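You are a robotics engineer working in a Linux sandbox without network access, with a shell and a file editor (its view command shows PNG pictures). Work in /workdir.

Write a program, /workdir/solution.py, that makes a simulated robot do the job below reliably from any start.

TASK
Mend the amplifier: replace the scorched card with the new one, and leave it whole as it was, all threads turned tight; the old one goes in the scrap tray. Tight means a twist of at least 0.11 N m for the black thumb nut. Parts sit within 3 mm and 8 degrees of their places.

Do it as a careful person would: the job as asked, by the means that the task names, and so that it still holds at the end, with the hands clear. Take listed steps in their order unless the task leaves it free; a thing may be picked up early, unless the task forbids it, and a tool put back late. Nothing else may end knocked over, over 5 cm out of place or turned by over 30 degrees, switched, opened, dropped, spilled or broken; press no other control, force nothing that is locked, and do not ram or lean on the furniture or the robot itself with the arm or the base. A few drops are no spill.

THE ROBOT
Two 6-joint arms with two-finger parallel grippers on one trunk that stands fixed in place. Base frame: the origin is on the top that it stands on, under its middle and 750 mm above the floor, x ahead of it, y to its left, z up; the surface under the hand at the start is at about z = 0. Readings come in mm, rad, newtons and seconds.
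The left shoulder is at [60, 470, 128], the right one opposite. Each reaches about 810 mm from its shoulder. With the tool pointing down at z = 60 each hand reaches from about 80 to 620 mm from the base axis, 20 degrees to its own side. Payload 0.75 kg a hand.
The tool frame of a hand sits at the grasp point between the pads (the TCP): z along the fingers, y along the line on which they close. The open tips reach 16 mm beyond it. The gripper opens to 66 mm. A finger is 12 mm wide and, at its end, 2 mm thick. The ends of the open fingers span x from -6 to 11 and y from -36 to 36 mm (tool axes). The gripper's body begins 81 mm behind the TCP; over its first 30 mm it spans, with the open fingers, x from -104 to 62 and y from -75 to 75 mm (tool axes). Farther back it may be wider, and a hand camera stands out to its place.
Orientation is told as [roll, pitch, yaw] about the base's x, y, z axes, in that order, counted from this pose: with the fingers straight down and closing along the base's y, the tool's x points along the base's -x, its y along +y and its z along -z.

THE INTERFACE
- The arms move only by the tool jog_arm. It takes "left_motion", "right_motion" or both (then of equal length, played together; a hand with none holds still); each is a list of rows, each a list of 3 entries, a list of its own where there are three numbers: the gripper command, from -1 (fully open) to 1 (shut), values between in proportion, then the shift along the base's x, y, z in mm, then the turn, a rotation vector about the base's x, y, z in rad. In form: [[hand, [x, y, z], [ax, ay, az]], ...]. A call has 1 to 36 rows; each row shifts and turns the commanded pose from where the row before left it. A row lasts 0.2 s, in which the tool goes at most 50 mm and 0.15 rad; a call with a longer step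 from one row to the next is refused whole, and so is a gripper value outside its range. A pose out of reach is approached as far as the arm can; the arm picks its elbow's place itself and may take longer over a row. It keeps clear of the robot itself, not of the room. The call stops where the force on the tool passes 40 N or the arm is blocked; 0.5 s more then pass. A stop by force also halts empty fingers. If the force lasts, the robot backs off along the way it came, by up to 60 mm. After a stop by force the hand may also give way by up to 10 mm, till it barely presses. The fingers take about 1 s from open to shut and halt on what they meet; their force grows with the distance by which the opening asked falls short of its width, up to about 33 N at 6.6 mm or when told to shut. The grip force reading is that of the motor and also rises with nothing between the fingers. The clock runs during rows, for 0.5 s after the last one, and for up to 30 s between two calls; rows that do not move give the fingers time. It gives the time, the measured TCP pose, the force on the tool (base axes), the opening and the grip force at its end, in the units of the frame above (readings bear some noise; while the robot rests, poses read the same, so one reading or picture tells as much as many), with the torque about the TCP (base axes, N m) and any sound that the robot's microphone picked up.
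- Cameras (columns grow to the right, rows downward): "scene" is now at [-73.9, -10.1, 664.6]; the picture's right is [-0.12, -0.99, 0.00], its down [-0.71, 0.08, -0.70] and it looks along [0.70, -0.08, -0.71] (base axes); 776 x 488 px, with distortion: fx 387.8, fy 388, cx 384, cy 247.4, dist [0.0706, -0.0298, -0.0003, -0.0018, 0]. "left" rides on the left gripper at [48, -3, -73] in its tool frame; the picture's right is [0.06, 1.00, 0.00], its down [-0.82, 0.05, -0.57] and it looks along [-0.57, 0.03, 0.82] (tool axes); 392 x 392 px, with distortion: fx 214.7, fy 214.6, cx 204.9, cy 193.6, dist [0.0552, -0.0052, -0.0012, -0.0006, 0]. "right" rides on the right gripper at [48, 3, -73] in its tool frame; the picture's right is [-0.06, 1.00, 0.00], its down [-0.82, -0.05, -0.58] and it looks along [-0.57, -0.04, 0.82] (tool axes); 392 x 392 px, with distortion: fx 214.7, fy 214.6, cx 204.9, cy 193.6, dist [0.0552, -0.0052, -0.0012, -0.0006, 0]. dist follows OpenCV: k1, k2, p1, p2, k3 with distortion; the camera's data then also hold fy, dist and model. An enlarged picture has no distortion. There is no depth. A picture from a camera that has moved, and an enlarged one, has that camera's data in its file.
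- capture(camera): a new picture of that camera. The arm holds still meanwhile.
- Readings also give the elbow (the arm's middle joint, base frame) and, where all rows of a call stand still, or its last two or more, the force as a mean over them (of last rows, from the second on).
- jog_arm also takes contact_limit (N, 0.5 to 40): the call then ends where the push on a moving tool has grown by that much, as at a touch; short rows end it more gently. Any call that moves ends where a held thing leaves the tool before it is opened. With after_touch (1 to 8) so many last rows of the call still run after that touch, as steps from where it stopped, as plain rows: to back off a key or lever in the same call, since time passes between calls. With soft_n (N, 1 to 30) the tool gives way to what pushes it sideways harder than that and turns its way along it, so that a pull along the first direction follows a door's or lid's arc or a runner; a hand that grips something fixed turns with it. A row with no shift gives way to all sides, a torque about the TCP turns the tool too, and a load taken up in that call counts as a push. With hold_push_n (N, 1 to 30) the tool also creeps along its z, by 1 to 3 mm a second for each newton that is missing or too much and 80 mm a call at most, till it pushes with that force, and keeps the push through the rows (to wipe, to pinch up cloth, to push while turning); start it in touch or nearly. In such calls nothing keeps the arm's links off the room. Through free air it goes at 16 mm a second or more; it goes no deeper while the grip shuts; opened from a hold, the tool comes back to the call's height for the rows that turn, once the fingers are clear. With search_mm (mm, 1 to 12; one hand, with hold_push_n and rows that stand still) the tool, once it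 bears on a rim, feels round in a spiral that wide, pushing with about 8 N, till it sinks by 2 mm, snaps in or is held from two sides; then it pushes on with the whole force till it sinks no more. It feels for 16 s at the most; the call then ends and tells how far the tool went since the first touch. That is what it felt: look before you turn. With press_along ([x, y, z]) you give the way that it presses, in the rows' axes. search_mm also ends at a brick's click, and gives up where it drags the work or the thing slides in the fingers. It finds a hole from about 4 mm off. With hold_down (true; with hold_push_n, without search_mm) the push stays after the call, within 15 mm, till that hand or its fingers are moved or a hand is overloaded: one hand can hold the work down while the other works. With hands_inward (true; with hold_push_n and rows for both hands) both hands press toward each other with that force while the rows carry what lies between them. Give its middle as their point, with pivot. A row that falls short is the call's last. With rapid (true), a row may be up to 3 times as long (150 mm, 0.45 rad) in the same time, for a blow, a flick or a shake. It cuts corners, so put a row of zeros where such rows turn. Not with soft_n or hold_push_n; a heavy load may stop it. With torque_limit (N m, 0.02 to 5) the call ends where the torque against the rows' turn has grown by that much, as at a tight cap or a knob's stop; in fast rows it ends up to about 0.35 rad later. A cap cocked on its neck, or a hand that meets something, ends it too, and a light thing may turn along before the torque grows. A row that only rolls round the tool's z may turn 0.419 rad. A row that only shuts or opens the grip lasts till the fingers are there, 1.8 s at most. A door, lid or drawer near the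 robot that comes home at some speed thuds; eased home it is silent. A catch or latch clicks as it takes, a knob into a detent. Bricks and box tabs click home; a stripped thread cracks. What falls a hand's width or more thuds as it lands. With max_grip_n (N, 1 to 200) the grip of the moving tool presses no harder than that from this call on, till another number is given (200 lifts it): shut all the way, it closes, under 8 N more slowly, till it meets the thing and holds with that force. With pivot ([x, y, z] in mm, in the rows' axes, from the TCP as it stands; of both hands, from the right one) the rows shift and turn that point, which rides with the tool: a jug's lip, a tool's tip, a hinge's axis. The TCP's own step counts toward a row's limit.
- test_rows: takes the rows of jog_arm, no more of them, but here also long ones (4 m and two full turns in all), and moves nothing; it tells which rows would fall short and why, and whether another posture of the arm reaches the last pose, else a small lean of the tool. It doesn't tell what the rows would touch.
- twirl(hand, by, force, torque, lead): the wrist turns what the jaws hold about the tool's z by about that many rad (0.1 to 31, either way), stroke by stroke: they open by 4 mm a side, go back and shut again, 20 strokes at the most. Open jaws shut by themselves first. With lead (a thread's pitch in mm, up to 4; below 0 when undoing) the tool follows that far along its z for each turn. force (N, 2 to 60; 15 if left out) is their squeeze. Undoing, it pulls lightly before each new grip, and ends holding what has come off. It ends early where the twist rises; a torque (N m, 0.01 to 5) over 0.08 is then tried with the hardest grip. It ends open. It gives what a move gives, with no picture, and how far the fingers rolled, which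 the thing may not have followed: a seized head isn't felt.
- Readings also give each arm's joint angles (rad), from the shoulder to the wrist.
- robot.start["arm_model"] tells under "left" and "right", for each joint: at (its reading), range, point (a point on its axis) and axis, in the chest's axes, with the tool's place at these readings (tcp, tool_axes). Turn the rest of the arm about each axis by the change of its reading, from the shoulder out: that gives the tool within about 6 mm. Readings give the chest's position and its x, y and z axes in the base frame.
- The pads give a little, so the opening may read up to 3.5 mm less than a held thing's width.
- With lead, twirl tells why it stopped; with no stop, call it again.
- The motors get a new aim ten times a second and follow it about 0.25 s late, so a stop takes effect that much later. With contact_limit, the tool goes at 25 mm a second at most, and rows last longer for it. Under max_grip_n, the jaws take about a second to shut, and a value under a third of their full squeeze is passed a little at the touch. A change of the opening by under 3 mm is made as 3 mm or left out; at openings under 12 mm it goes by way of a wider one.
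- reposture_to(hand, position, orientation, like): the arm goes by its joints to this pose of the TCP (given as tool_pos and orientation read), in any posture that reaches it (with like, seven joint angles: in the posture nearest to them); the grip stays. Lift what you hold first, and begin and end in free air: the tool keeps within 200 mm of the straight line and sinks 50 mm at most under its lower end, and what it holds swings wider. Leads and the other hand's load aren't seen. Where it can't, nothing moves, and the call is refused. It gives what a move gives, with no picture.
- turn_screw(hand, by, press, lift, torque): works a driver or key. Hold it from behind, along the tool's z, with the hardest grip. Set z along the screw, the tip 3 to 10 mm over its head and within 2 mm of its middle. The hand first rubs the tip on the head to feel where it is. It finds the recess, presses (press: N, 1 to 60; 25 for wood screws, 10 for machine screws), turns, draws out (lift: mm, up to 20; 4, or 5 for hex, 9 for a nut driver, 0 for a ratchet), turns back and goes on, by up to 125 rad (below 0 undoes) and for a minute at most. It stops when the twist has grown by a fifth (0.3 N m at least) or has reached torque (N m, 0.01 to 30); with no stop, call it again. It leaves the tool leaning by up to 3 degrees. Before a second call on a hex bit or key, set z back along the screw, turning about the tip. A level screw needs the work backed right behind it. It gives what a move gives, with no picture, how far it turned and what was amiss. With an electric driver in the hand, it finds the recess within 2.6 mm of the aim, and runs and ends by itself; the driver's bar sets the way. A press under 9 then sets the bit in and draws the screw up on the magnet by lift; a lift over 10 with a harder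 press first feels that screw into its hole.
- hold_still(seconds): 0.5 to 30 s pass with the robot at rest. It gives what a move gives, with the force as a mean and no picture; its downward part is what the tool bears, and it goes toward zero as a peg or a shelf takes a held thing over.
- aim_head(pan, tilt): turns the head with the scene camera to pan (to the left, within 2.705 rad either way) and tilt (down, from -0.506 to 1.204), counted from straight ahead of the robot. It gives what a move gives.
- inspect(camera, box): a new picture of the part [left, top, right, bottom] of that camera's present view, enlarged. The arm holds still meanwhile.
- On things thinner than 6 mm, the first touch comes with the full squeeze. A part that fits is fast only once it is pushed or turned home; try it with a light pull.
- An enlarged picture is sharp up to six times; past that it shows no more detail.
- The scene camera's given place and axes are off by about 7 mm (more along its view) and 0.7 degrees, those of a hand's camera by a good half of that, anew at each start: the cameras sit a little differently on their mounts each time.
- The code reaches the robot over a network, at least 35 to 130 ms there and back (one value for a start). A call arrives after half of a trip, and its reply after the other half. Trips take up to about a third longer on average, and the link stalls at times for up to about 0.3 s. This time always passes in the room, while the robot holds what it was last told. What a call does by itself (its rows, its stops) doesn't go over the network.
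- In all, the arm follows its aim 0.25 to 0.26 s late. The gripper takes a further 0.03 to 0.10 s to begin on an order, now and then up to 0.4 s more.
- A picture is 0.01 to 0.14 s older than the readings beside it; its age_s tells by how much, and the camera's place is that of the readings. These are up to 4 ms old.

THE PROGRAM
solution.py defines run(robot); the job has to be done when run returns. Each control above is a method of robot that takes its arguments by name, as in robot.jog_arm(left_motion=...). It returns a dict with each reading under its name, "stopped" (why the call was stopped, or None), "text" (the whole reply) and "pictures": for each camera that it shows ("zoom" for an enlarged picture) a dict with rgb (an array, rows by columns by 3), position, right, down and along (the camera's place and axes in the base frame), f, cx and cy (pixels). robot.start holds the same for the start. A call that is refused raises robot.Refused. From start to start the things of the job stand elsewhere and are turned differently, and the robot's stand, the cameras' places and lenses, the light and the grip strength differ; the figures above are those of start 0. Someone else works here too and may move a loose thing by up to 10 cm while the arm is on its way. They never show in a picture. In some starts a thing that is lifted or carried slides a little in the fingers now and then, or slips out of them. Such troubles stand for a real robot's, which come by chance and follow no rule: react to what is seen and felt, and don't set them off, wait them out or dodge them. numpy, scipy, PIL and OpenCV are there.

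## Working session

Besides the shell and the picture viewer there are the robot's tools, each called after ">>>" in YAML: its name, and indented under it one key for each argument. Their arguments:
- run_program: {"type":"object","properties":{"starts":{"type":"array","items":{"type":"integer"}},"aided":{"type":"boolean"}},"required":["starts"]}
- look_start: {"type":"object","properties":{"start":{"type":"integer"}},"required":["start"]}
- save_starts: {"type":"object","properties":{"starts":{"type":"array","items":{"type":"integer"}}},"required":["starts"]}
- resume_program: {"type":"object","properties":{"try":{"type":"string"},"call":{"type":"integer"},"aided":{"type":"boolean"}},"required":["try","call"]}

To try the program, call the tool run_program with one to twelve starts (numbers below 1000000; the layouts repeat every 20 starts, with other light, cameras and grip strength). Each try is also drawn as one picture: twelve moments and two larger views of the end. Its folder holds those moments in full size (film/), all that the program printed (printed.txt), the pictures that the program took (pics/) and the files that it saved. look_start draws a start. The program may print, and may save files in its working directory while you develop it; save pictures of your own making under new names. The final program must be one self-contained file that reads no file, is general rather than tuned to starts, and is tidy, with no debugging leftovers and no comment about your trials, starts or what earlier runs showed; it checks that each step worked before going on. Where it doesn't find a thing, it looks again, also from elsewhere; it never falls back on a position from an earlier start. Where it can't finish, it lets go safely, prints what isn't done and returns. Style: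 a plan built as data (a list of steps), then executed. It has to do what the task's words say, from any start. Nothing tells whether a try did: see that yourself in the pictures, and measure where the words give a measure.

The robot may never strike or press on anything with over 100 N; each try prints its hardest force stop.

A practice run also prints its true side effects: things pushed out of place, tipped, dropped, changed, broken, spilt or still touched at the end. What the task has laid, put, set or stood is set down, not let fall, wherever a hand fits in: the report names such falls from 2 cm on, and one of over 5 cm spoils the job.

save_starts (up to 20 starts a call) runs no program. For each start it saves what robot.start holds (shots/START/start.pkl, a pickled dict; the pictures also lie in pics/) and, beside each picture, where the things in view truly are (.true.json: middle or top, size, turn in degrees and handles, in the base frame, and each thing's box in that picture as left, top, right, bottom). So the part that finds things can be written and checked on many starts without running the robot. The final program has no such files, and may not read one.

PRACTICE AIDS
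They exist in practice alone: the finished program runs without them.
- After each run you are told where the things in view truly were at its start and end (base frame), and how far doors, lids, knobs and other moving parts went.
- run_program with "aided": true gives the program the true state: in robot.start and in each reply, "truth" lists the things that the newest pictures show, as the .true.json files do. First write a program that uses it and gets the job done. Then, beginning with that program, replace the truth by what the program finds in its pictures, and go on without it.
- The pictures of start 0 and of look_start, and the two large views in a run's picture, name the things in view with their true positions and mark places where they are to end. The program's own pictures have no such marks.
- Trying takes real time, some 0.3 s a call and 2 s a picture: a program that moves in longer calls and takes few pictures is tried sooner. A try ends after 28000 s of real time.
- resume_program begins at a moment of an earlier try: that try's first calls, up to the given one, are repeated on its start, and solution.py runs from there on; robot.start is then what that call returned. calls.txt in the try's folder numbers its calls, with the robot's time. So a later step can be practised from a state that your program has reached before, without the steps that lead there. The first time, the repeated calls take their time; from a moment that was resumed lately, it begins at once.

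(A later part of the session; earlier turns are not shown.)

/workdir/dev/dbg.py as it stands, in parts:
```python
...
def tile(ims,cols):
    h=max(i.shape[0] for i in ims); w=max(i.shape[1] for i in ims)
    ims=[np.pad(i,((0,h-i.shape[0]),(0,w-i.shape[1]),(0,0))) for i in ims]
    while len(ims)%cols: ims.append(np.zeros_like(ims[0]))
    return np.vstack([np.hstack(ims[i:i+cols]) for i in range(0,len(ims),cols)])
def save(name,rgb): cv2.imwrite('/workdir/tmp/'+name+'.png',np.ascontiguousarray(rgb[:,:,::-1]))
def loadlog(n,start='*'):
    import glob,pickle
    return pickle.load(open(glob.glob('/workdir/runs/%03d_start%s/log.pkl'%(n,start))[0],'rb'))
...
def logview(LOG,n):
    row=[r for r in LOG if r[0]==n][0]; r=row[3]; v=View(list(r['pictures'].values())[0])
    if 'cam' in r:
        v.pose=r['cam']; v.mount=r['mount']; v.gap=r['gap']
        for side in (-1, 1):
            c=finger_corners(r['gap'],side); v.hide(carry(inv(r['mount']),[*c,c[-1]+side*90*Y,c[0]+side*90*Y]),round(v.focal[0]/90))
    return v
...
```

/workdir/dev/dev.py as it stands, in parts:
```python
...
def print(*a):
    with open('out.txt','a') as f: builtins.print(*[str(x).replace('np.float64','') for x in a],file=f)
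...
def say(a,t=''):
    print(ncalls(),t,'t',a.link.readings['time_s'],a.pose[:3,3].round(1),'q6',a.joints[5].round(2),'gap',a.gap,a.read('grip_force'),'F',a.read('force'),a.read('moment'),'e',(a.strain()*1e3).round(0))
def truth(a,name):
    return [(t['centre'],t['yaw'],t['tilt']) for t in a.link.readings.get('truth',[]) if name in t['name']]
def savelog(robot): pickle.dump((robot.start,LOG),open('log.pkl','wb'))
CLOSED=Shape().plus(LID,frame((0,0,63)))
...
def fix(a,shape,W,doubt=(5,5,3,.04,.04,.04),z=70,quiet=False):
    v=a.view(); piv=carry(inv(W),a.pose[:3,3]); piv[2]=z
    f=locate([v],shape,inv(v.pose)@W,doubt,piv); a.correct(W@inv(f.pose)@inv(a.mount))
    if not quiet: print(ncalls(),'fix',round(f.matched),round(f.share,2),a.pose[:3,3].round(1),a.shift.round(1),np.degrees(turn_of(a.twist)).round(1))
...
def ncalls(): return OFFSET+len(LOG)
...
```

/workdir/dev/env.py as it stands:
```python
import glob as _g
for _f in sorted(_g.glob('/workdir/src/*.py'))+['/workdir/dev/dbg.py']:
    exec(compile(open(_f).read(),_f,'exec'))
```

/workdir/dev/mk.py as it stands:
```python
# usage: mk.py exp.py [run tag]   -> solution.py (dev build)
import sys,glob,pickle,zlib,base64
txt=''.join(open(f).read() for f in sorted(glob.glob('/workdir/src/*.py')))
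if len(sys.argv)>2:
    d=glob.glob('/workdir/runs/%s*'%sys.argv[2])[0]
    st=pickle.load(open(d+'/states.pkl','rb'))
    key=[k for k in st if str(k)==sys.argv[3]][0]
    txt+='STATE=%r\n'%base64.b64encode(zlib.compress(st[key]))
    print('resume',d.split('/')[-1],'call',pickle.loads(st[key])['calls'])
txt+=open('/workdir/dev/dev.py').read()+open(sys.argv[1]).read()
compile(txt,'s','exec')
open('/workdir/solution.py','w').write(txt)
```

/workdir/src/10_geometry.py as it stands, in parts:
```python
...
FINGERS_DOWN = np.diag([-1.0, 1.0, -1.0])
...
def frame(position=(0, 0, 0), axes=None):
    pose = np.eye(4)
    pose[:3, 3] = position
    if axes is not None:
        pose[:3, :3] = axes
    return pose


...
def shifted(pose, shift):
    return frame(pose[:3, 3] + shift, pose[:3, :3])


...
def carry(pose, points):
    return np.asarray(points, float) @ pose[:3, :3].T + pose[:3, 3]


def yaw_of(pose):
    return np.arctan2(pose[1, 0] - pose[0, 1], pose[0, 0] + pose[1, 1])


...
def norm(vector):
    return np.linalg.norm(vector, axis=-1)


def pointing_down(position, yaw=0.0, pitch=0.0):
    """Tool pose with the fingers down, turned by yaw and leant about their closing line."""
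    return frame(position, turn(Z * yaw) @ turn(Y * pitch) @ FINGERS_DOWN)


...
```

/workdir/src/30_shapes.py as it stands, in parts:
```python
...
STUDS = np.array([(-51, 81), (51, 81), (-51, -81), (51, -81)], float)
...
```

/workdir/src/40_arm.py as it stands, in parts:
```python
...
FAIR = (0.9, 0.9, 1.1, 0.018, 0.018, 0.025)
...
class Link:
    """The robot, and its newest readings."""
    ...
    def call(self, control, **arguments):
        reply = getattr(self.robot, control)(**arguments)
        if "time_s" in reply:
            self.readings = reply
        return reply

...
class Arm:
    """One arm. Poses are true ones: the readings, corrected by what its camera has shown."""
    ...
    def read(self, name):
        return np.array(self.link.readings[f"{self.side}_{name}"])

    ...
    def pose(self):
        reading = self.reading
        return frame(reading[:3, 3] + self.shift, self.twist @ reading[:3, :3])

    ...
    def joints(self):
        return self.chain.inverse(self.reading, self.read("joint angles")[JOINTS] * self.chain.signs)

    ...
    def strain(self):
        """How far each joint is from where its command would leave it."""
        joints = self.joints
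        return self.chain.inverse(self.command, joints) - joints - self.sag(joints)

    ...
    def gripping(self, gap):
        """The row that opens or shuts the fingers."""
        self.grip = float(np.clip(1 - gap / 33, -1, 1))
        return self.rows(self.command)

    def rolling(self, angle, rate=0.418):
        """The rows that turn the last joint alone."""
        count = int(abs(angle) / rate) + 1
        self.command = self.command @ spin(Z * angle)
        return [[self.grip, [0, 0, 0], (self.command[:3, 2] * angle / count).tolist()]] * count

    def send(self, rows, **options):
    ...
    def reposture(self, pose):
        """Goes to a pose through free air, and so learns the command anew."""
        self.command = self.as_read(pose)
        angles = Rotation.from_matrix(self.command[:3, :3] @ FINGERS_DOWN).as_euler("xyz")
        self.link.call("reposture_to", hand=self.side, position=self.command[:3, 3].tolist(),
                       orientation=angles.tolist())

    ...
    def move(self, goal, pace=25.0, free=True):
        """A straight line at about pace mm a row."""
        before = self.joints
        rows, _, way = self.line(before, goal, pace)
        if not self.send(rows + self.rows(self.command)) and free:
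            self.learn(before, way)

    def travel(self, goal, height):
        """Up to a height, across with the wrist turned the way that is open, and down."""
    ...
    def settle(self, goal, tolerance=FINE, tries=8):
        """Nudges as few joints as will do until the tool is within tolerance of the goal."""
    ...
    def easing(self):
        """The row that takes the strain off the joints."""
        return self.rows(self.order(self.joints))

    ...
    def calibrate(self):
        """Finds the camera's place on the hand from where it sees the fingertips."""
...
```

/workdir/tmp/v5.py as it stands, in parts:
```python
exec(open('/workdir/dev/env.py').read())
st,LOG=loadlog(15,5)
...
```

>>> run_program:
  starts: [5,7,6,17]
  aided: true

```text
start 5: the program ran to its end; ended at 168 s after 76 calls; force stops 0; side effects: none; picture: runs/016_start5/film.png
truly, at the start (base frame, mm): amplifier lid middle [340.0, 20.0, 76.0], turned -90.0 degrees; new card middle [315.0, 237.0, 14.0], turned -171.0 degrees; black thumb nut middle [289.0, 101.0, 73.0], turned -90.0 degrees; black thumb nut middle [391.0, 101.0, 73.0], turned -90.0 degrees; black thumb nut middle [289.0, -61.0, 73.0], turned -90.0 degrees; black thumb nut middle [391.0, -61.0, 73.0], turned -90.0 degrees; scrap top [390.0, -250.0, 9.0], turned -90.0 degrees; bench amplifier middle [335.0, 20.0, 40.0], turned -90.0 degrees; scrap tray middle [390.0, -250.0, 16.0], turned -90.0 degrees; repair tray middle [330.0, 20.0, 7.0], turned -90.0 degrees; amplifier leaflet middle [597.0, -117.0, 133.0], turned -86.0 degrees; team t-shirt middle [602.0, 262.0, 44.0], its own corners (two of the hem, then the upper outer ends) [[509.0, 255.0, 3.0], [612.0, 281.0, 2.0],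 [521.0, 138.0, 12.0], [534.0, 322.0, 1.0]], the middle of its top edge [711.0, 231.0, 4.0], 12% lying open
truly, at the end (base frame, mm): amplifier lid middle [360.0, -9.0, 76.0], turned -87.0 degrees; new card middle [315.0, 237.0, 14.0], turned -171.0 degrees; black thumb nut middle [305.0, 70.0, 73.0], turned 79.0 degrees; black thumb nut middle [407.0, 75.0, 73.0], turned -87.0 degrees; black thumb nut middle [313.0, -92.0, 73.0], turned -87.0 degrees; black thumb nut middle [415.0, -87.0, 73.0], turned -87.0 degrees; scrap top [390.0, -250.0, 9.0], turned -90.0 degrees; bench amplifier middle [354.0, -9.0, 40.0], turned -87.0 degrees; repair tray middle [330.0, 20.0, 7.0], turned -90.0 degrees; scrap tray middle [390.0, -250.0, 16.0], turned -90.0 degrees; team t-shirt middle [602.0, 262.0, 44.0], its own corners (two of the hem, then the upper outer ends) [[509.0, 255.0, 3.0], [612.0, 281.0, 2.0], [521.0, 138.0, 12.0], [534.0, 322.0, 1.0]], the middle of its top edge [711.0, 231.0, 4.0], 12% lying open; amplifier leaflet middle [597.0, -117.0, 133.0], turned -86.0 degrees

start 7: the program ran to its end; ended at 114 s after 60 calls; force stops 0; side effects: none; picture: runs/016_start7/film.png
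truly, at the start (base frame, mm): amplifier lid middle [340.0, 20.0, 76.0], turned -90.0 degrees; new card middle [316.0, 237.0, 14.0], turned 73.0 degrees; black thumb nut middle [289.0, 101.0, 73.0], turned -90.0 degrees; black thumb nut middle [391.0, 101.0, 73.0], turned -90.0 degrees; black thumb nut middle [289.0, -61.0, 73.0], turned -90.0 degrees; black thumb nut middle [391.0, -61.0, 73.0], turned -90.0 degrees; scrap top [390.0, -250.0, 9.0], turned -90.0 degrees; bench amplifier middle [335.0, 20.0, 40.0], turned -90.0 degrees; repair tray middle [330.0, 20.0, 7.0], turned -90.0 degrees; scrap tray middle [390.0, -250.0, 16.0], turned -90.0 degrees; amplifier leaflet middle [599.0, -198.0, 133.0], turned -94.0 degrees; team t-shirt middle [602.0, 262.0, 44.0], its own corners (two of the hem, then the upper outer ends) [[509.0, 255.0, 3.0], [612.0, 281.0, 2.0], [521.0, 138.0, 12.0], [534.0, 322.0, 1.0]], the middle of its top edge [711.0, 231.0, 4.0], 12% lying open
truly, at the end (base frame, mm): amplifier lid middle [341.0, 19.0, 76.0], turned -89.0 degrees; new card middle [316.0, 237.0, 14.0], turned 73.0 degrees; black thumb nut middle [289.0, 99.0, 73.0], turned -89.0 degrees; black thumb nut middle [391.0, 101.0, 73.0], turned -89.0 degrees; black thumb nut middle [291.0, -63.0, 73.0], turned -62.0 degrees; black thumb nut middle [393.0, -61.0, 73.0], turned -89.0 degrees; scrap top [390.0, -250.0, 9.0], turned -90.0 degrees; bench amplifier middle [335.0, 19.0, 40.0], turned -89.0 degrees; repair tray middle [330.0, 20.0, 7.0], turned -90.0 degrees; scrap tray middle [390.0, -250.0, 16.0], turned -90.0 degrees; amplifier leaflet middle [599.0, -198.0, 133.0], turned -94.0 degrees; team t-shirt middle [602.0, 262.0, 44.0], its own corners (two of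 the hem, then the upper outer ends) [[509.0, 255.0, 3.0], [612.0, 281.0, 2.0], [521.0, 138.0, 12.0], [534.0, 322.0, 1.0]], the middle of its top edge [711.0, 231.0, 4.0], 12% lying open

start 6: the program ran to its end; ended at 57 s after 55 calls; force stops 0; side effects: none; picture: runs/016_start6/film.png
truly, at the start (base frame, mm): amplifier lid middle [340.0, 20.0, 76.0], turned -90.0 degrees; new card middle [295.0, 247.0, 14.0], turned 7.0 degrees; black thumb nut middle [289.0, 101.0, 73.0], turned -90.0 degrees; black thumb nut middle [391.0, 101.0, 73.0], turned -90.0 degrees; black thumb nut middle [289.0, -61.0, 73.0], turned -90.0 degrees; black thumb nut middle [391.0, -61.0, 73.0], turned -90.0 degrees; scrap top [390.0, -250.0, 9.0], turned -90.0 degrees; bench amplifier middle [335.0, 20.0, 40.0], turned -90.0 degrees; repair tray middle [330.0, 20.0, 7.0], turned -90.0 degrees; scrap tray middle [390.0, -250.0, 16.0], turned -90.0 degrees; team t-shirt middle [602.0, 262.0, 44.0], its own corners (two of the hem, then the upper outer ends) [[509.0, 255.0, 3.0], [612.0, 281.0, 2.0], [521.0, 138.0, 12.0], [534.0, 322.0, 1.0]], the middle of its top edge [711.0, 231.0, 4.0], 12% lying open; amplifier leaflet middle [602.0, -153.0, 133.0], turned -88.0 degrees
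truly, at the end (base frame, mm): amplifier lid middle [340.0, 20.0, 76.0], turned -90.0 degrees; new card middle [405.0, -254.0, 18.0], turned -88.0 degrees; black thumb nut middle [289.0, 101.0, 73.0], turned -90.0 degrees; black thumb nut middle [391.0, 101.0, 73.0], turned -90.0 degrees; black thumb nut middle [289.0, -61.0, 73.0], turned -90.0 degrees; black thumb nut middle [391.0, -61.0, 73.0], turned -90.0 degrees; scrap top [390.0, -250.0, 9.0], turned -90.0 degrees; scrap tray middle [390.0, -250.0, 16.0], turned -90.0 degrees; amplifier leaflet middle [602.0, -153.0, 133.0], turned -88.0 degrees; bench amplifier middle [335.0, 20.0, 40.0], turned -90.0 degrees; repair tray middle [330.0, 20.0, 7.0], turned -90.0 degrees; team t-shirt middle [602.0, 262.0, 44.0], its own corners (two of the hem, then the upper outer ends) [[509.0, 255.0, 3.0], [612.0, 281.0, 2.0], [521.0, 138.0, 12.0], [534.0, 322.0, 1.0]], the middle of its top edge [711.0, 231.0, 4.0], 12% lying open

start 17: the program ran to its end; ended at 57 s after 54 calls; force stops 0; side effects: none; picture: runs/016_start17/film.png
truly, at the start (base frame, mm): amplifier lid middle [340.0, 20.0, 76.0], turned -90.0 degrees; new card middle [314.0, 251.0, 14.0], turned -3.0 degrees; black thumb nut middle [289.0, 101.0, 73.0], turned -90.0 degrees; black thumb nut middle [391.0, 101.0, 73.0], turned -90.0 degrees; black thumb nut middle [289.0, -61.0, 73.0], turned -90.0 degrees; black thumb nut middle [391.0, -61.0, 73.0], turned -90.0 degrees; scrap top [390.0, -250.0, 9.0], turned -90.0 degrees; bench amplifier middle [335.0, 20.0, 40.0], turned -90.0 degrees; repair tray middle [330.0, 20.0, 7.0], turned -90.0 degrees; scrap tray middle [390.0, -250.0, 16.0], turned -90.0 degrees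; amplifier leaflet middle [618.0, -196.0, 133.0], turned -92.0 degrees; team t-shirt middle [602.0, 262.0, 44.0], its own corners (two of the hem, then the upper outer ends) [[509.0, 255.0, 3.0], [612.0, 281.0, 2.0], [521.0, 138.0, 12.0], [534.0, 322.0, 1.0]], the middle of its top edge [711.0, 231.0, 4.0], 12% lying open
truly, at the end (base frame, mm): amplifier lid middle [340.0, 20.0, 76.0], turned -90.0 degrees; new card middle [390.0, -246.0, 28.0], turned -90.0 degrees; black thumb nut middle [289.0, 101.0, 73.0], turned -90.0 degrees; black thumb nut middle [391.0, 101.0, 73.0], turned -90.0 degrees; black thumb nut middle [289.0, -61.0, 73.0], turned -90.0 degrees; black thumb nut middle [391.0, -61.0, 73.0], turned -90.0 degrees; scrap top [390.0, -250.0, 9.0], turned -90.0 degrees; scrap tray middle [390.0, -250.0, 16.0], turned -90.0 degrees; amplifier leaflet middle [618.0, -196.0, 133.0], turned -92.0 degrees; bench amplifier middle [335.0, 20.0, 40.0], turned -90.0 degrees; repair tray middle [330.0, 20.0, 7.0], turned -90.0 degrees; team t-shirt middle [602.0, 262.0, 44.0], its own corners (two of the hem, then the upper outer ends) [[509.0, 255.0, 3.0], [612.0, 281.0, 2.0], [521.0, 138.0, 12.0], [534.0, 322.0, 1.0]], the middle of its top edge [711.0, 231.0, 4.0], 12% lying open
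```

```bash
cd /workdir; cut -c1-220 runs/016_start5/out.txt
```

```text
8 fix 141 0.75 [290.2 101.5 112.4] [ 1.3  1.5 -1.1] [ 1.2 -0.4 -3.3]
10 fix 135 0.73 [288.  100.3 103. ] [ 0.9  1.4 -1.6] [ 1.1 -0.6 -3.4]
12  t 15.9 [287.9 101.2  84.8] q6 2.92 gap 36.0 0.0 F [ 0.5 -0.5  3.3] [0.06 0.1  0.06] e [-2. 12.  3.  2. -0.  4.]
13 stroke 0 [([289.0, 101.0, 74.0], -117.0, 0)] t 20.1 [287.9 101.2  85.2] q6 -2.93 gap 20.4 33.3 F [-1.4  2.1  0.2] [ 0.   -0.16 -0.11] e [-2. -1.  2.  5. -4. -7.]
14 stroke 1 [([289.0, 101.0, 74.0], -146.0, 0)] t 27.7 [287.8 101.6  86.3] q6 -2.92 gap 20.4 32.5 F [-0.6  0.2  0.4] [-0.06 -0.1  -0.11] e [ -2.  -1.   4.   4.  -8. -10.]
15 stroke 2 [([289.0, 101.0, 75.0], -173.0, 0)] t 35.3 [288.2 101.1  86.6] q6 -2.92 gap 20.4 33.3 F [ 0.  -0.3 -0.4] [-0.07 -0.02 -0.1 ] e [-1. -1.  3.  4. -4. -7.]
16 stroke 3 [([289.0, 101.0, 76.0], 159.0, 0)] t 42.8 [287.9 101.9  87.3] q6 -2.92 gap 20.7 33.5 F [ 0.9 -0.8  2.1] [-0.01 -0.21 -0.14] e [ -1.  -2.   4.   4.  -9. -16.]
17 stroke 4 [([289.0, 101.0, 77.0], 133.0, 0)] t 50.4 [288.2 101.1  87.9] q6 -2.92 gap 20.7 32.7 F [-0.4  1.6 -0.3] [-0.03 -0.23 -0.12] e [ -1.  -3.   5.   3.  -6. -14.]
18 stroke 5 [([289.0, 101.0, 77.0], 107.0, 0)] t 58.0 [288.1 101.4  88.6] q6 -2.92 gap 20.7 32.6 F [ 3.7 -4.7  0.9] [ 0.14 -0.17 -0.12] e [ -1.  -3.   4.   3.  -7. -17.]
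19 stroke 6 [([289.0, 101.0, 78.0], 83.0, 1)] t 65.5 [287.9 102.   89.1] q6 -2.92 gap 20.7 32.8 F [-0.6  0.3  0.2] [-0.11 -0.02 -0.06] e [ -0.  -2.   3.   3.  -8. -11.]
20 lifted [([288.0, 104.0, 92.0], 83.0, 1)] t 67.1 [286.8 104.3 103.4] q6 -2.92 gap 20.7 33.0 F [ 0.2 -1.  -6.4] [-0.14  0.04  0.09] e [ -1. -12. -10.   3.  -2.   3.]
21 fix 79 0.84 [287.7 104.  103.2] [ 1.8  1.1 -1.8] [ 1.2 -0.4 -3.2]
== checkpoint free call 22 t 67.1 real 176
23 hover [([288.0, 102.0, 84.0], 83.0, 1)] t 68.8 [288.1 102.6  94.6] q6 -2.93 gap 20.7 32.5 F [ 0.5 -0.3  3.2] [0.1  0.   0.03] e [-1. 10.  6.  4. -6.  6.]
25 pressed [([289.0, 101.0, 78.0], 87.0, 0)] t 70.2 [288.7 102.   88.8] q6 -2.92 gap 20.4 33.3 F [ 2.1 -3.8 11.2] [0.2  0.25 0.09] e [ -1.  12.  14.   2. -17.   5.]
27 first [([289.0, 101.0, 77.0], 114.0, 0)] t 73.6 [288.2 101.7  87.8] q6 2.92 gap 20.4 33.1 F [ 0.1 -1.6  9.6] [0.17 0.2  0.1 ] e [ -2.  12.  11.   2. -12.  10.]
30 down 0 [([289.0, 101.0, 76.0], 148.0, 0)] t 82.6 [288.  101.8  88. ] q6 2.91 gap 21.0 7.2 F [-0.9  0.5  0.4] [-0.15  0.05  0.15] e [-1.  0.  3.  3. -6. 13.]
31 down 1 [([289.0, 101.0, 76.0], 178.0, 0)] t 90.8 [288.  101.9  87.4] q6 2.91 gap 21.0 6.3 F [ 0.9 -1.2  0.8] [-0.09 -0.09  0.09] e [-1.  0.  3.  3. -6.  8.]
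32 down 2 [([289.0, 101.0, 75.0], -151.0, 0)] t 99.0 [288.2 101.5  86.4] q6 2.91 gap 21.0 6.4 F [ 2.4 -3.   0.7] [0.05 0.01 0.09] e [-1.  1.  2.  1. -2.  9.]
33 down 3 [([289.0, 101.0, 74.0], -123.0, 0)] t 107.1 [288.7 100.9  85.7] q6 2.91 gap 21.0 8.2 F [-1.3  1.   0.8] [-0.23  0.04  0.08] e [-0.  1.  1.  0.  3. 11.]
34 down 4 [([289.0, 101.0, 73.0], -92.0, 0)] t 115.3 [288.6 100.9  85.3] q6 2.91 gap 21.0 6.1 F [-1.4  1.8 -0.5] [-0.22  0.    0.12] e [ 0.  1.  3. -1. -0. 14.]
35 STOPPED stopped in row 31 (left hand): the held thing left the tool; the commanded pose is now the measured one
35 down 5 [([283.0, 104.0, 73.0], 81.0, 0)] t 124.2 [296.6  96.1  88.7] q6 2.91 gap 0.0 1.2 F [-0.6 -1.   0.8] [ 0.08  0.1  -0.09] e [-0. 16.  9.  2. -1.  0.]
36 down 6 [] t 133.3 [297.4  95.1  83.3] q6 2.89 gap 0.0 0.0 F [  5.2 -10.2  -1.9] [ 0.06 -0.02  0.09] e [ 0.  0. 17.  2. -4. 15.]
== checkpoint down call 37 t 133.3 real 369
38 hard t 138.0 [299.2  95.9  87.4] q6 -2.93 gap 0.0 25.6 F [ 4.5 -5.8  0.9] [ 0.08  0.13 -0.1 ] e [  9.   9.  18. -10.  -6. -10.]
39 tight 0 [] t 138.8 [298.8  96.2  86.8] q6 -2.93 gap 0.0 25.6 F [ 0.2 -2.2  0.6] [-0.09  0.06  0.14] e [ 8.  9. 16. -8. -4.  9.]
40 tight 1 [] t 139.5 [298.8  96.3  86.8] q6 -2.91 gap 0.0 26.1 F [ 2.4 -3.1 -0.2] [-0.08 -0.01  0.13] e [ 8.  9. 16. -8. -6.  8.]
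41 tight 2 [] t 140.3 [298.8  96.3  86.8] q6 -2.89 gap 0.0 26.2 F [ 4.3 -4.6 -0.6] [-0.01  0.05  0.12] e [ 8.  9. 15. -8. -5.  7.]
42 tight 3 [] t 141.0 [298.8  96.4  86.8] q6 -2.87 gap 0.0 26.1 F [ 1.  -3.2 -0.2] [-0.07 -0.03  0.1 ] e [ 9.  9. 16. -9. -6.  5.]
43 tight 4 [] t 141.8 [297.8  97.1  87. ] q6 -2.84 gap 0.0 25.6 F [-2.4  2.4 -1.7] [-0.02 -0.11  0.07] e [  9.   9.  17. -12. -13.  -2.]
44 tight 5 [] t 142.6 [297.8  96.2  87.1] q6 -2.82 gap 0.0 25.6 F [ 2.  -4.7  0. ] [0.08 0.02 0.08] e [  9.   9.  17. -15.  -9.  -1.]
45 tight 6 [] t 143.3 [298.   96.4  87.1] q6 -2.8 gap 0.0 26.0 F [-0.9 -0.9 -0.9] [-0.15  0.    0.13] e [  9.   9.  17. -13. -10.   1.]
46 tight 7 [] t 144.1 [298.1  96.4  87.1] q6 -2.78 gap 0.0 26.4 F [ 2.2 -4.1  0.6] [0.06 0.14 0.11] e [  9.   9.  17. -13. -10.  -2.]
47 tight 8 [] t 144.9 [298.2  96.5  87. ] q6 -2.77 gap 0.0 26.0 F [ 2.1 -2.9 -1. ] [-0.1   0.03  0.1 ] e [  9.   9.  17. -12.  -9.   1.]
48 tight 9 [] t 145.6 [298.3  96.6  87. ] q6 -2.74 gap 0.0 25.5 F [ 1.9 -3.5 -0.6] [-0.1  -0.01  0.1 ] e [  9.   9.  17. -11. -10.  -4.]
49 tight 10 [] t 146.4 [297.1  97.5  87. ] q6 -2.72 gap 0.0 25.7 F [-1.6  1.2 -0.5] [-0.05 -0.13  0.07] e [  9.  10.  15. -13. -13.  -4.]
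50 tight 11 [] t 147.2 [297.1  96.6  86.9] q6 -2.7 gap 0.0 25.5 F [ 0.7 -4.3 -0.6] [ 0.09 -0.01  0.09] e [  9.   9.  15. -17. -11.  -6.]
51 tight 12 [] t 147.9 [297.4  96.8  86.9] q6 -2.68 gap 0.0 25.8 F [-0.5 -1.8 -0.2] [-0.14  0.    0.1 ] e [ 10.  10.  15. -16. -10.  -3.]
52 tight 13 [] t 148.7 [297.3  97.1  86.9] q6 -2.67 gap 0.0 25.8 F [-2.9  2.5 -0.6] [-0.1  -0.01  0.13] e [ 10.   9.  16. -16. -12.   1.]
53 tight 14 [] t 149.5 [297.2  97.7  86.9] q6 -2.58 gap 0.0 26.0 F [-3.1  3.5 -1.4] [-0.06 -0.12  0.05] e [ 10.  10.  15. -15. -14.  -3.]
54 tight 15 [] t 150.4 [297.2  97.6  86.9] q6 -2.5 gap 0.0 26.4 F [-1.7  2.  -0.3] [ 0.09 -0.02  0.07] e [ 10.  10.  15. -17. -14.  -2.]
55 tight 16 [] t 151.2 [297.5  96.7  87.2] q6 -2.42 gap 0.0 25.9 F [ 1.3 -3.6  0.3] [ 0.04 -0.02  0.07] e [ 11.  11.  14. -19.  -9.  -5.]
56 tight 17 [] t 152.0 [296.8  96.8  87.2] q6 -2.34 gap 0.0 25.9 F [-0.5 -0.8  0. ] [ 0.03 -0.01  0.06] e [ 11.  10.  16. -22. -14.  -5.]
57 tight 18 [] t 152.7 [296.8  96.8  87.1] q6 -2.26 gap 0.0 25.2 F [-0.7 -0.9 -0.5] [ 0.   -0.06  0.08] e [ 11.  10.  15. -22. -11.  -8.]
58 tight 19 [] t 153.5 [296.   98.9  87.1] q6 -2.18 gap 0.0 25.5 F [-5.4  6.1 -2. ] [-0.09 -0.02  0.12] e [ 10.  10.  15. -17. -23.  -0.]
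59 tight 20 [] t 154.3 [295.9  98.4  88. ] q6 -2.09 gap 0.0 26.1 F [-5.8  8.  -1.7] [-0.11 -0.01  0.12] e [ 11.   9.  20. -22. -29.  -9.]
60 tight 21 [] t 155.0 [295.7  98.3  88.6] q6 -2.02 gap 0.0 25.4 F [-5.4  7.8 -2.1] [-0.11 -0.09  0.12] e [ 11.   9.  22. -23. -32.  -4.]
61 tight 22 [] t 155.8 [295.8  98.2  88.7] q6 -1.94 gap 0.0 25.3 F [-6.7  8.7 -1.4] [-0.1  -0.1   0.11] e [ 11.   9.  22. -23. -31.  -6.]
62 tight 23 [] t 156.5 [296.4  97.6  89.2] q6 -1.86 gap 0.0 25.3 F [-6.6  7.2 -0.5] [-0.13 -0.07  0.08] e [ 12.   7.  27. -23. -34.  -8.]
63 tight 24 [] t 157.3 [296.5  97.6  89.4] q6 -1.78 gap 0.0 25.9 F [-6.4  8.2 -1.7] [-0.09 -0.05  0.12] e [ 12.   8.  27. -22. -33.  -5.]
64 tight 25 [] t 158.1 [296.6  97.5  89.5] q6 -1.7 gap 0.0 25.9 F [-3.   5.1  0.5] [0.11 0.06 0.08] e [ 12.   8.  27. -22. -34.  -7.]
65 tight 26 [] t 158.8 [296.6  98.4  89.1] q6 -1.62 gap 0.0 25.8 F [-4.3  6.7 -0.3] [-0.09  0.01  0.08] e [ 12.   6.  28. -19. -39.  -4.]
66 tight 27 [] t 159.8 [296.7  98.3  89.5] q6 -1.54 gap 0.0 26.1 F [-5.7  8.7 -0.3] [-0.09 -0.11  0.11] e [ 12.   6.  31. -19. -42.  -3.]
67 tight 28 [] t 160.6 [296.6  97.7  88.7] q6 -1.46 gap 0.0 25.8 F [-5.4  6.2 -1.3] [-0.05 -0.05  0.06] e [ 12.   3.  33. -21. -42.  -5.]
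68 tight 29 [] t 161.3 [296.7  97.6  88.7] q6 -1.38 gap 0.0 26.1 F [-4.4  5.2 -1.7] [-0.04 -0.01  0.12] e [ 12.   2.  34. -21. -43.  -3.]
69 tight 30 [] t 162.1 [297.   98.3  88.9] q6 -1.3 gap 0.0 25.2 F [-4.6  7.4 -1.2] [-0.08  0.06  0.13] e [ 12.   0.  37. -19. -49.   1.]
70 tight 31 [] t 162.9 [297.3  97.9  89. ] q6 -1.22 gap 0.0 26.0 F [-4.7  5.7  0.2] [0.01 0.02 0.06] e [ 11.   0.  38. -17. -48.  -5.]
71 tight 32 [] t 163.6 [297.4  97.9  89. ] q6 -1.14 gap 0.0 25.9 F [-3.6  4.6  0. ] [0.02 0.04 0.13] e [ 12.  -1.  40. -18. -50.  -4.]
72 tight 33 [] t 164.4 [298.1  98.6  88.4] q6 -1.06 gap 0.0 26.1 F [-5.6  8.3 -1.8] [-0.12 -0.02  0.14] e [ 12.  -4.  42. -13. -54.  -3.]
73 tight 34 [] t 165.2 [298.2  98.5  88.4] q6 -0.98 gap 0.0 26.1 F [-1.6  2.6  0.2] [0.01 0.12 0.11] e [ 12.  -4.  41. -13. -53.   1.]
74 tight 35 [] t 165.9 [298.4  98.4  88.4] q6 -0.9 gap 0.0 25.6 F [-2.4  3.4  0.8] [0.01 0.09 0.12] e [ 12.  -4.  42. -12. -53.   0.]
```

```bash
cd /workdir && cut -c1-400 runs/016_start7/out.txt; cut -c1-220 runs/016_start6/out.txt runs/016_start17/out.txt
```

```text
8 fix 138 0.79 [291.8 -63.4 111.1] [ 2.9 -2.9 -3.9] [-2.  -1.1  4. ]
10 fix 140 0.78 [290.4 -60.8 104.7] [ 2.7 -2.8 -4.2] [-2.  -1.2  4. ]
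14  t 17.8 [288.6 -62.2  83.7] q6 2.91 gap 36.1 0.0 F [-3.1 -3.5 -2.6] [-0.05  0.12 -0.14] e [ 1. -0. -7. -4.  3. -4.]
15 grip [([289.0, -61.0, 73.0], -90.0, 0)] t 19.2 [288.6 -61.2  84.3] q6 2.92 gap 20.5 32.6 F [0.3 0.6 0.9] [0.01 0.06 0.01] e [-2. -1.  3.  2. -0. -2.]
16 loosen 0 [([289.0, -61.0, 73.0], -90.0, 0)] t 20.0 [288.6 -61.3  84.3] q6 2.91 gap 20.5 33.1 F [-1.1  0.4 -0.1] [ 0.04  0.11 -0.29] e [ -1.   1.   1.   1.   2. -14.]
17 loosen 1 [([289.0, -61.0, 73.0], -89.0, 0)] t 20.8 [288.6 -61.2  84.3] q6 2.89 gap 20.5 32.7 F [ 0.8  2.  -0.5] [-0.01  0.1  -0.25] e [ -2.   0.   2.   2.   2. -16.]
18 loosen 2 [([289.0, -61.0, 73.0], -88.0, 0)] t 21.6 [288.6 -61.2  84.3] q6 2.87 gap 20.5 33.2 F [1.1 2.9 0.1] [-0.03  0.1  -0.26] e [ -2.  -0.   3.   1.   1. -19.]
19 loosen 3 [([289.0, -61.0, 73.0], -86.0, 0)] t 22.4 [288.6 -61.3  84.3] q6 2.85 gap 20.5 33.1 F [ 0.  -0.4  0.2] [-0.09  0.12 -0.23] e [ -1.   0.   2.   1.   1. -15.]
20 loosen 4 [([289.0, -61.0, 73.0], -85.0, 0)] t 23.2 [288.6 -61.3  84.3] q6 2.83 gap 20.5 33.0 F [-1.5 -1.9 -0.4] [ 0.07  0.09 -0.2 ] e [ -2.   0.   2.   2.   1. -20.]
21 loosen 5 [([289.0, -61.0, 73.0], -84.0, 0)] t 24.0 [288.6 -61.3  84.3] q6 2.81 gap 20.5 32.8 F [-1.3 -1.8 -1.6] [ 0.    0.08 -0.23] e [ -2.   0.   2.   1.   1. -16.]
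22 loosen 6 [([289.0, -61.0, 73.0], -78.0, 0)] t 24.8 [288.7 -61.3  84.3] q6 2.71 gap 20.5 33.2 F [-5.  -8.6  0.1] [ 0.21 -0.03 -0.17] e [ -2.  -1.   4.   2.  -1. -16.]
23 loosen 7 [([289.0, -61.0, 73.0], -73.0, 0)] t 25.6 [288.7 -61.3  84.3] q6 2.61 gap 20.5 33.1 F [-1.4 -2.6 -1.5] [-0.03  0.06 -0.17] e [ -2.   0.   2.   2.   2. -15.]
24 loosen 8 [([289.0, -61.0, 73.0], -67.0, 0)] t 26.5 [288.8 -61.3  84.4] q6 2.51 gap 20.5 32.9 F [-2.2 -4.1 -0.1] [ 0.14 -0.03 -0.14] e [ -1.  -1.   3.   2.  -0. -17.]
25 loosen 9 [([289.0, -61.0, 73.0], -61.0, 0)] t 27.3 [288.9 -61.3  84.4] q6 2.41 gap 20.5 32.9 F [-2.7 -2.6  0.2] [ 0.    0.02 -0.15] e [ -2.   0.   3.   4.   1. -20.]
26 loose [([289.0, -61.0, 73.0], 111.0, 0)] t 29.5 [288.6 -59.9  85. ] q6 -0.59 gap 20.5 33.0 F [1.3 3.8 0.1] [ 0.04  0.01 -0.12] e [ -3.   1.   3.   0.   6. -20.]
27 back [([289.0, -61.0, 73.0], -25.0, 0)] t 31.3 [289.1 -61.1  84.6] q6 1.79 gap 20.5 32.8 F [ 1.   0.9 -0.5] [ 0.02 -0.13  0.14] e [-2.  1.  2.  5.  3.  7.]
None
29 limit [([289.0, -61.0, 73.0], -97.0, 0)] t 43.9 [289.6 -61.9  84. ] q6 3.05 gap 20.9 33.5 F [ 0.4 10.8  3.5] [-0.32 -0.29  0.13] e [ 36.   7. -14. -87.  19. 743.]
time_s: 43.9
left_tool_pos: [230.1, 329.8, 147.1]
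left_orientation: [0.012, 0.014, 0.002]
left_force: [-0.3, 0.0, -0.2]
left_moment: [0.09, 0.03, -0.02]
left_finger_gap: 29.9
left_grip_force: 0.0
left_joint angles: [0.691, -0.41, 0.0, 2.251, -0.002, 1.319, 0.691]
left_elbow: [10.0, 510.7, 426.8]
right_tool_pos: [286.9, -59.1, 88.2]
right_orientation: [-0.117, 0.035, -2.079]
right_force: [0.4, 10.8, 3.5]
right_moment: [-0.32, -0.29, 0.13]
right_finger_gap: 20.9
right_grip_force: 33.5
right_joint angles: [1.016, 0.421, 0.0, 1.457, 0.126, 1.236, 3.053]
right_elbow: [153.0, -319.8, 378.1]
right joints allow a turn about the tool's z of: [0.0, -6.109]
chest position: [-0.2, 0.1, 128.0]
chest axes: [[1.0, 0.0, 0.0], [0.0, 1.0, 0.0], [0.0, 0.0, 1.0]]
head pan, tilt: [-0.056, 1.061]
33 fix 88 0.81 [401.6 -67.9 110.1] [ 0.3 -2.2 -3.9] [-2.  -0.8  2.8]
35 fix 84 0.83 [401.2 -68.1 105.6] [ 0.2 -2.5 -3.9] [-1.9 -1.   2.9]
45  t 69.3 [391.6 -62.3  95.1] q6 1.64 gap 36.1 0.0 F [1.4 1.5 0.9] [-0.11 -0.02  0.15] e [ -1.   0.  33.   4. -38. 616.]
46 loose [([393.0, -61.0, 73.0], -89.0, 0)] t 73.3 [390.  -59.5  97.6] q6 -1.96 gap 0.0 26.0 F [ 8.2 11.5 -0.4] [-0.04 -0.09 -0.07] e [  -6.   95. -162.   -1.  190.  602.]
47 grip 3 [([393.0, -61.0, 73.0], -89.0, 0)] t 77.1 [389.2 -59.7 106.5] q6 -2.96 gap 0.0 19.1 F [-1.5 -0.5  0.8] [-0.12  0.06 -0.11] e [  14.   84. -113.  -56.  125.  640.]
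48 slip 3 [([393.0, -61.0, 73.0], -89.0, 0)] t 79.7 [388.9 -60.4 106.4] q6 1.08 gap 0.0 19.9 F [-4.1 -3.1 -0.4] [-0.12  0.04  0.13] e [-23.   9.  22.  44. -27. 598.]
49 grip 6 [([393.0, -61.0, 73.0], -89.0, 0)] t 85.1 [388.3 -60.2 106.3] q6 -2.97 gap 0.0 0.1 F [-6.2 -5.4 -0.7] [ 0.01 -0.11 -0.1 ] e [  14.   83. -113.  -59.  120.  641.]
50 slip 6 [([393.0, -61.0, 73.0], -89.0, 0)] t 87.7 [388.5 -60.8 106.2] q6 1.07 gap 0.0 0.2 F [ -9.4 -11.5  -2.9] [ 0.03 -0.12  0.15] e [-24.   9.  22.  47. -30. 599.]
51 grip 9 [([393.0, -61.0, 73.0], -89.0, 0)] t 92.9 [389.3 -60.8 107.2] q6 -2.97 gap 0.0 19.8 F [-6.5 -7.8 -1.7] [ 0.1   0.05 -0.04] e [  15.   82. -107.  -56.  114.  645.]
52 slip 9 [([393.0, -61.0, 73.0], -89.0, 0)] t 94.2 [394.1 -62.7  98. ] q6 -1.33 gap 0.0 18.9 F [ 5.6  7.3 -1.2] [ 0.1  -0.01  0.11] e [ -11.   95. -159.   42.  188.  600.]
53 grip 12 [([393.0, -61.0, 73.0], -89.0, 0)] t 98.2 [389.5 -60.1 106.9] q6 -2.97 gap 0.0 16.6 F [-1.9 -3.   0.7] [-0.08  0.05  0.11] e [  14.   80. -106.  -56.  116.  645.]
54 slip 12 [([393.0, -61.0, 73.0], -89.0, 0)] t 99.6 [394.  -61.8  97.5] q6 -1.33 gap 0.0 16.8 F [8.4 9.2 0.3] [-0.03  0.11  0.11] e [ -12.   94. -159.   41.  191.  604.]
55 grip 16 [([393.0, -61.0, 73.0], -89.0, 0)] t 103.2 [389.2 -61.  106.1] q6 -2.96 gap 0.0 6.7 F [-6.2 -7.6 -1.4] [-0.06  0.11 -0.01] e [  14.   82. -111.  -53.  119.  639.]
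56 slip 16 [([393.0, -61.0, 73.0], -89.0, 0)] t 104.6 [393.6 -62.6  97.5] q6 -1.32 gap 0.0 6.4 F [ 3.6  5.  -1.3] [ 0.09 -0.03  0.04] e [ -12.   95. -161.   42.  189.  597.]
57 grip 22 [([393.0, -61.0, 73.0], -89.0, 0)] t 107.9 [390.1 -59.6 106.3] q6 -2.97 gap 0.0 0.0 F [-2.8 -1.4 -0.3] [-0.1   0.04 -0.09] e [  15.   77. -102.  -56.  116.  642.]
58 slip 22 [([393.0, -61.0, 73.0], -89.0, 0)] t 109.4 [393.8 -62.9  97.7] q6 -1.32 gap 0.0 0.1 F [ 4.1  3.  -2.3] [ 0.09 -0.04  0.06] e [ -12.   93. -158.   43.  184.  597.]
8 fix 141 0.82 [339.4 -69.8 126. ] [-1.1  1.2 -4.6] [ 0.6 -0.4  0.5]
11 fix 144 0.8 [338.6 111.9 130.1] [-1.4  2.4 -1. ] [-1.   1.9  2.1]
13 fix 128 0.69 [295.3 240.5  59.7] [-1.6  1.2 -2.1] [-0.5  2.1  2.6]
15 fix 127 0.74 [295.9 242.   44.3] [-1.4  1.1 -2.2] [-0.   2.3  2.8]
17 at card t 22.4 [295.2 243.4  32.5] q6 -2.44 gap 52.1 0.0 F [-0.3 -2.2  3. ] [0.07 0.01 0.08] e [-4. 11.  4.  2. -3.  3.]
19 grip [([295.0, 248.0, 14.0], 7.0, 90)] t 24.0 [294.8 244.2  32.8] q6 -2.45 gap 30.7 32.6 F [ 1.6 -1.5 -0.2] [-0.1  -0.04 -0.08] e [-0.  0.  1.  2. -6.  1.]
20 lifted [([293.0, 249.0, 45.0], 7.0, 90)] t 25.8 [293.3 246.   63.2] q6 -2.44 gap 30.7 33.2 F [-0.1  0.1 -5.4] [-0.06 -0.04  0.08] e [ 0. -7. -9.  0. -3.  6.]
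held 0.841817427242519 [ 0.18 -0.02  1.49  0.    0.01 -0.01]
22 presented [([205.0, 8.0, 149.0], -1.0, 46)] t 29.1 [200.3  19.8 163.1] q6 -2.19 gap 30.7 32.7 F [-1.   3.3  1.7] [ 0.11  0.09 -0.05] e [ 6. 13. -5.  5. -6.  5.]
expected centre [200.5    8.29 147.97]
== checkpoint present call 23 t 29.1 real 49
24 pre 60 t 31.5 [220.  -44.7 205. ] q6 0.45 gap 43.9 0.1 F [-4.1 -4.5 -0.2] [-0.06 -0.09 -0.1 ] e [ 4. 10. -1.  5. -5. -7.]
28 pre 30 t 33.3 [210.5 -25.4 182.9] q6 0.43 gap 43.9 0.0 F [-0.7  0.   4. ] [-0.12  0.04  0.03] e [-2. 11.  5.  1. -3. -4.]
33 at t 36.5 [203.7  -5.9 162.7] q6 0.42 gap 43.9 0.1 F [2.  2.4 0.3] [-0.16  0.04  0.07] e [ 6.  1. -0.  2. -3. -2.]
33  t 36.5 [200.1  19.3 162.6] q6 -2.19 gap 30.7 33.3 F [-1.4  3.7  1.1] [0.05 0.06 0.02] e [ 4. 11. -4.  4. -4.  5.]
36 both [([205.0, 8.0, 148.0], -1.0, 46)] t 38.6 [204.1  -6.3 161.8] q6 0.42 gap 16.8 32.9 F [ 3.1  0.5 -0.7] [0.03 0.08 0.12] e [ 1. -1.  0.  3. -1.  2.]
36  t 38.6 [200.   19.5 162.8] q6 -2.19 gap 30.7 33.1 F [-1.   3.2  1.1] [-0.04  0.07 -0.02] e [ 4. 12. -5.  5. -4.  6.]
39 given [([205.0, 8.0, 148.0], -1.0, 46)] t 40.3 [204.1  -6.2 161.9] q6 0.42 gap 16.8 32.6 F [ 1.7  0.6 -0.1] [-0.09 -0.04  0.12] e [ 1. -2.  1.  4. -2.  1.]
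== checkpoint given call 47 t 46.3 real 90
48 scrap [([392.0, -252.0, 55.0], -90.0, 2)] t 50.6 [ 390.  -252.3   72.1] q6 1.86 gap 16.8 32.8 F [1.2 1.1 4.3] [-0.09  0.1  -0.03] e [-2.  9.  6.  5. -5. -6.]
51 down [([392.0, -252.0, 28.0], -91.0, 2)] t 53.0 [ 390.2 -252.1   45.4] q6 1.83 gap 16.8 32.7 F [-1.2 -0.8  4.7] [-0.16  0.11 -0.05] e [ -2.  10.   9.   8.  -8. -12.]
[([405.0, -254.0, 18.0], -88.0, 90)]
8 fix 128 0.81 [341.8 -72.3 130.1] [ 1.5 -2.5 -1.2] [-1.2 -0.7  2.1]
11 fix 141 0.8 [341.3 110.2 129. ] [ 1.7  1.3 -1.9] [ 1.3 -0.7  1.1]
13 fix 130 0.63 [313.7 239.7  60.9] [ 1.   0.4 -3. ] [ 1.8 -0.6  0.6]
15 fix 121 0.63 [314.7 242.4  45.4] [ 1.   0.8 -2.2] [ 2.3 -0.2  0.5]
17 at card t 23.0 [313.3 241.7  32.9] q6 0.94 gap 52.1 0.0 F [ 0.8 -1.1  3.6] [0.11 0.07 0.02] e [ 1. 12.  5.  1. -2.  5.]
19 grip [([313.0, 252.0, 14.0], -3.0, 90)] t 24.5 [312.4 242.5  32.9] q6 0.94 gap 30.8 32.8 F [0.2 0.8 0.3] [-0.1  -0.05  0.  ] e [-1.  1. -1.  2. -5. -0.]
20 lifted [([311.0, 255.0, 44.0], -2.0, 91)] t 26.4 [310.2 245.3  62.6] q6 0.92 gap 30.8 33.1 F [-0.1  1.6 -5.7] [-0.06 -0.04 -0.05] e [  0.  -8. -11.   4.  -5.   4.]
held 0.6016436897282491 [ 0.34 -0.07  0.07  0.    0.    0.01]
22 presented [([197.0, 9.0, 145.0], -1.0, 45)] t 29.7 [200.5  17.9 165.4] q6 1.01 gap 30.8 32.4 F [ 0.2 -0.6  4.5] [ 0.15  0.07 -0.04] e [  8.  17.   6.  10. -17.   8.]
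expected centre [200.35  11.11 145.89]
== checkpoint present call 23 t 29.7 real 48
24 pre 60 t 32.3 [220.3 -46.9 200.6] q6 0.41 gap 44.1 0.0 F [-4.1 -7.9 -1.3] [-0.14  0.08  0.06] e [ 6. 14. -8.  6. -4. -4.]
28 pre 30 t 34.1 [212.8 -23.5 182.6] q6 0.4 gap 44.1 0.1 F [1.5 0.3 4.7] [-0.14  0.1   0.06] e [ 1. 13.  6.  2. -2. -7.]
32 at t 36.6 [202.   -4.2 159.9] q6 0.38 gap 44.1 0.0 F [-3.  -7.8 -0.1] [-0.11  0.07  0.06] e [ 5. 12. -7.  4. -4. -6.]
32  t 36.6 [200.   18.  163.9] q6 1.0 gap 30.8 33.0 F [0.3 1.2 2.7] [ 0.09  0.05 -0.04] e [  6.  15.   3.  11. -13.  11.]
35 both [([197.0, 9.0, 143.0], -1.0, 45)] t 38.6 [202.5  -6.3 157.4] q6 0.38 gap 17.3 32.8 F [ 1.1 -1.   0.5] [-0.13 -0.06  0.1 ] e [ 2. -2.  0. 16. -7. -3.]
35  t 38.6 [200.3  18.1 163.7] q6 1.01 gap 30.8 32.8 F [-0.2  2.1  3.1] [ 0.12 -0.03  0.01] e [  6.  15.   3.  10. -13.   9.]
38 given [([197.0, 10.0, 144.0], -1.0, 46)] t 40.3 [203.   -6.1 158.3] q6 0.38 gap 16.9 32.6 F [-0.4 -1.   0.6] [-0.02 -0.12 -0.08] e [ 4. -1. -0.  8. -7. -2.]
== checkpoint given call 46 t 46.4 real 90
47 scrap [([390.0, -248.0, 51.0], -90.0, 2)] t 50.6 [ 392.7 -252.4   74.5] q6 1.86 gap 16.7 33.1 F [ 1.7 -0.3  3.9] [-0.14  0.11 -0.05] e [  3.   8.  16.   4. -12.  -5.]
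50 down [([390.0, -246.0, 28.0], -90.0, 1)] t 53.3 [ 392.6 -250.3   50.8] q6 1.82 gap 16.7 33.6 F [ 0.7 -1.6 13.2] [-0.27  0.32 -0.01] e [  6.  15.  20.  -0. -16.  -8.]
[([390.0, -246.0, 28.0], -90.0, 0)]
```

```bash
cd /workdir
cat > dev/e13.py <<'E'
class J: pass
def heading(a): return yaw_of(a.pose@frame(axes=FINGERS_DOWN))
def home(j,a): a.travel(pointing_down(carry(j.W,(-100,a.sign*310,190))),150)
def nuttruth(a,N): return [t[1] for t in truth(a,'nut') if norm(np.array(t[0][:2])-N[:2])<20]
def brief(a,t,N): print(ncalls(),t,nuttruth(a,N),'q6 %.3f'%a.joints[5],'Mz',a.read('moment')[2],'e6 %.0f'%(a.strain()[5]*1e3),a.pose[:3,3].round(1),a.gap)
def onto(j,a,k):
    W=j.W; N=carry(W,(*STUDS[k],0)); a.grip=1-36/33
    a.travel(pointing_down(N+[0,0,112]),135); fix(a,CLOSED,W,(8,8,4,.04,.04,.05))
    a.move(pointing_down(N+[0,0,103])); fix(a,CLOSED,W)
    a.send(a.easing()+a.rolling(-.5-a.joints[5]))
    G=pointing_down(N+[0,0,85],heading(a))@frame((-1,0,0))
    a.move(G,pace=8); a.settle(G,FAIR); say(a); return N
def exp(j,a,k,combos):
    N=onto(j,a,k)
    a.send(a.easing()+a.gripping(0)); p0=a.pose[:3,3]
    for L,r in combos:
        a.send(a.rolling(-2.5-a.joints[5])); brief(a,'loose',N)
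        a.send(a.rolling(.5-a.joints[5],r),torque_limit=L); brief(a,'limit %.2f %.2f'%(L,r),N)
        a.link.call('hold_still',seconds=.5); brief(a,'still',N)
        a.send(a.easing()); brief(a,'eased',N)
    a.send(a.rolling(-1.2-a.joints[5]))
    for s in range(34):
        if a.send(a.rolling(.07)): break
        brief(a,'step',N)
        if norm(a.pose[:3,3]-p0)>3 or a.link.readings.get('heard'): break
    a.send(a.easing()+a.gripping(36)); a.move(shifted(a.pose,Z*30)); home(j,a)
def run(robot):
    try:
        j=J(); j.link=L=Link(robot); j.left=A=Arm(L,'left'); j.right=B=Arm(L,'right'); j.off=[]
        y0=[t for t in robot.start['truth'] if t['name']=='amplifier lid'][0]['centre'][1]
        c=[t for t in robot.start['truth'] if t['name']=='new card'][0]
        j.W=W=frame((340,y0,0))
        B.reposture(pointing_down((240,y0-310,150))); B.calibrate()
        A.reposture(pointing_down((230,y0+310,150))); A.calibrate()
        C=[(.05,.418),(.08,.418),(.08,.15),(.14,.15)]
        if c['yaw'] in(-171,7): exp(j,A,0,C)
        else: exp(j,B,2,C)
    finally:
        savelog(robot)
E
python3 dev/mk.py dev/e13.py
cat > tmp/v6.py <<'E'
exec(open('/workdir/dev/env.py').read())
for s in (6,17):
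    st,LOG=loadlog(16,s)
    ns=[r[0] for r in LOG if r[1] in('capture','inspect')]
    print(ns)
    ims=[]
    for n in ns:
        if n<21 or n>45: continue
        v=logview(LOG,n); im=v.rgb.astype(np.uint8).copy(); cv2.putText(im,str(n),(5,20),0,.7,(255,0,255),2); ims.append(im)
    save('a' if s==6 else 'b',tile(ims,5))
E
python3 tmp/v6.py
```

```text
[3, 6, 8, 11, 13, 15, 16, 18, 21, 23, 25, 26, 27, 29, 30, 31, 34, 35, 37, 38, 40, 42, 43, 44, 45, 49, 50, 54]
[3, 6, 8, 11, 13, 15, 16, 18, 21, 23, 25, 26, 27, 29, 30, 31, 33, 34, 36, 37, 39, 41, 42, 43, 44, 48, 49, 53]
```

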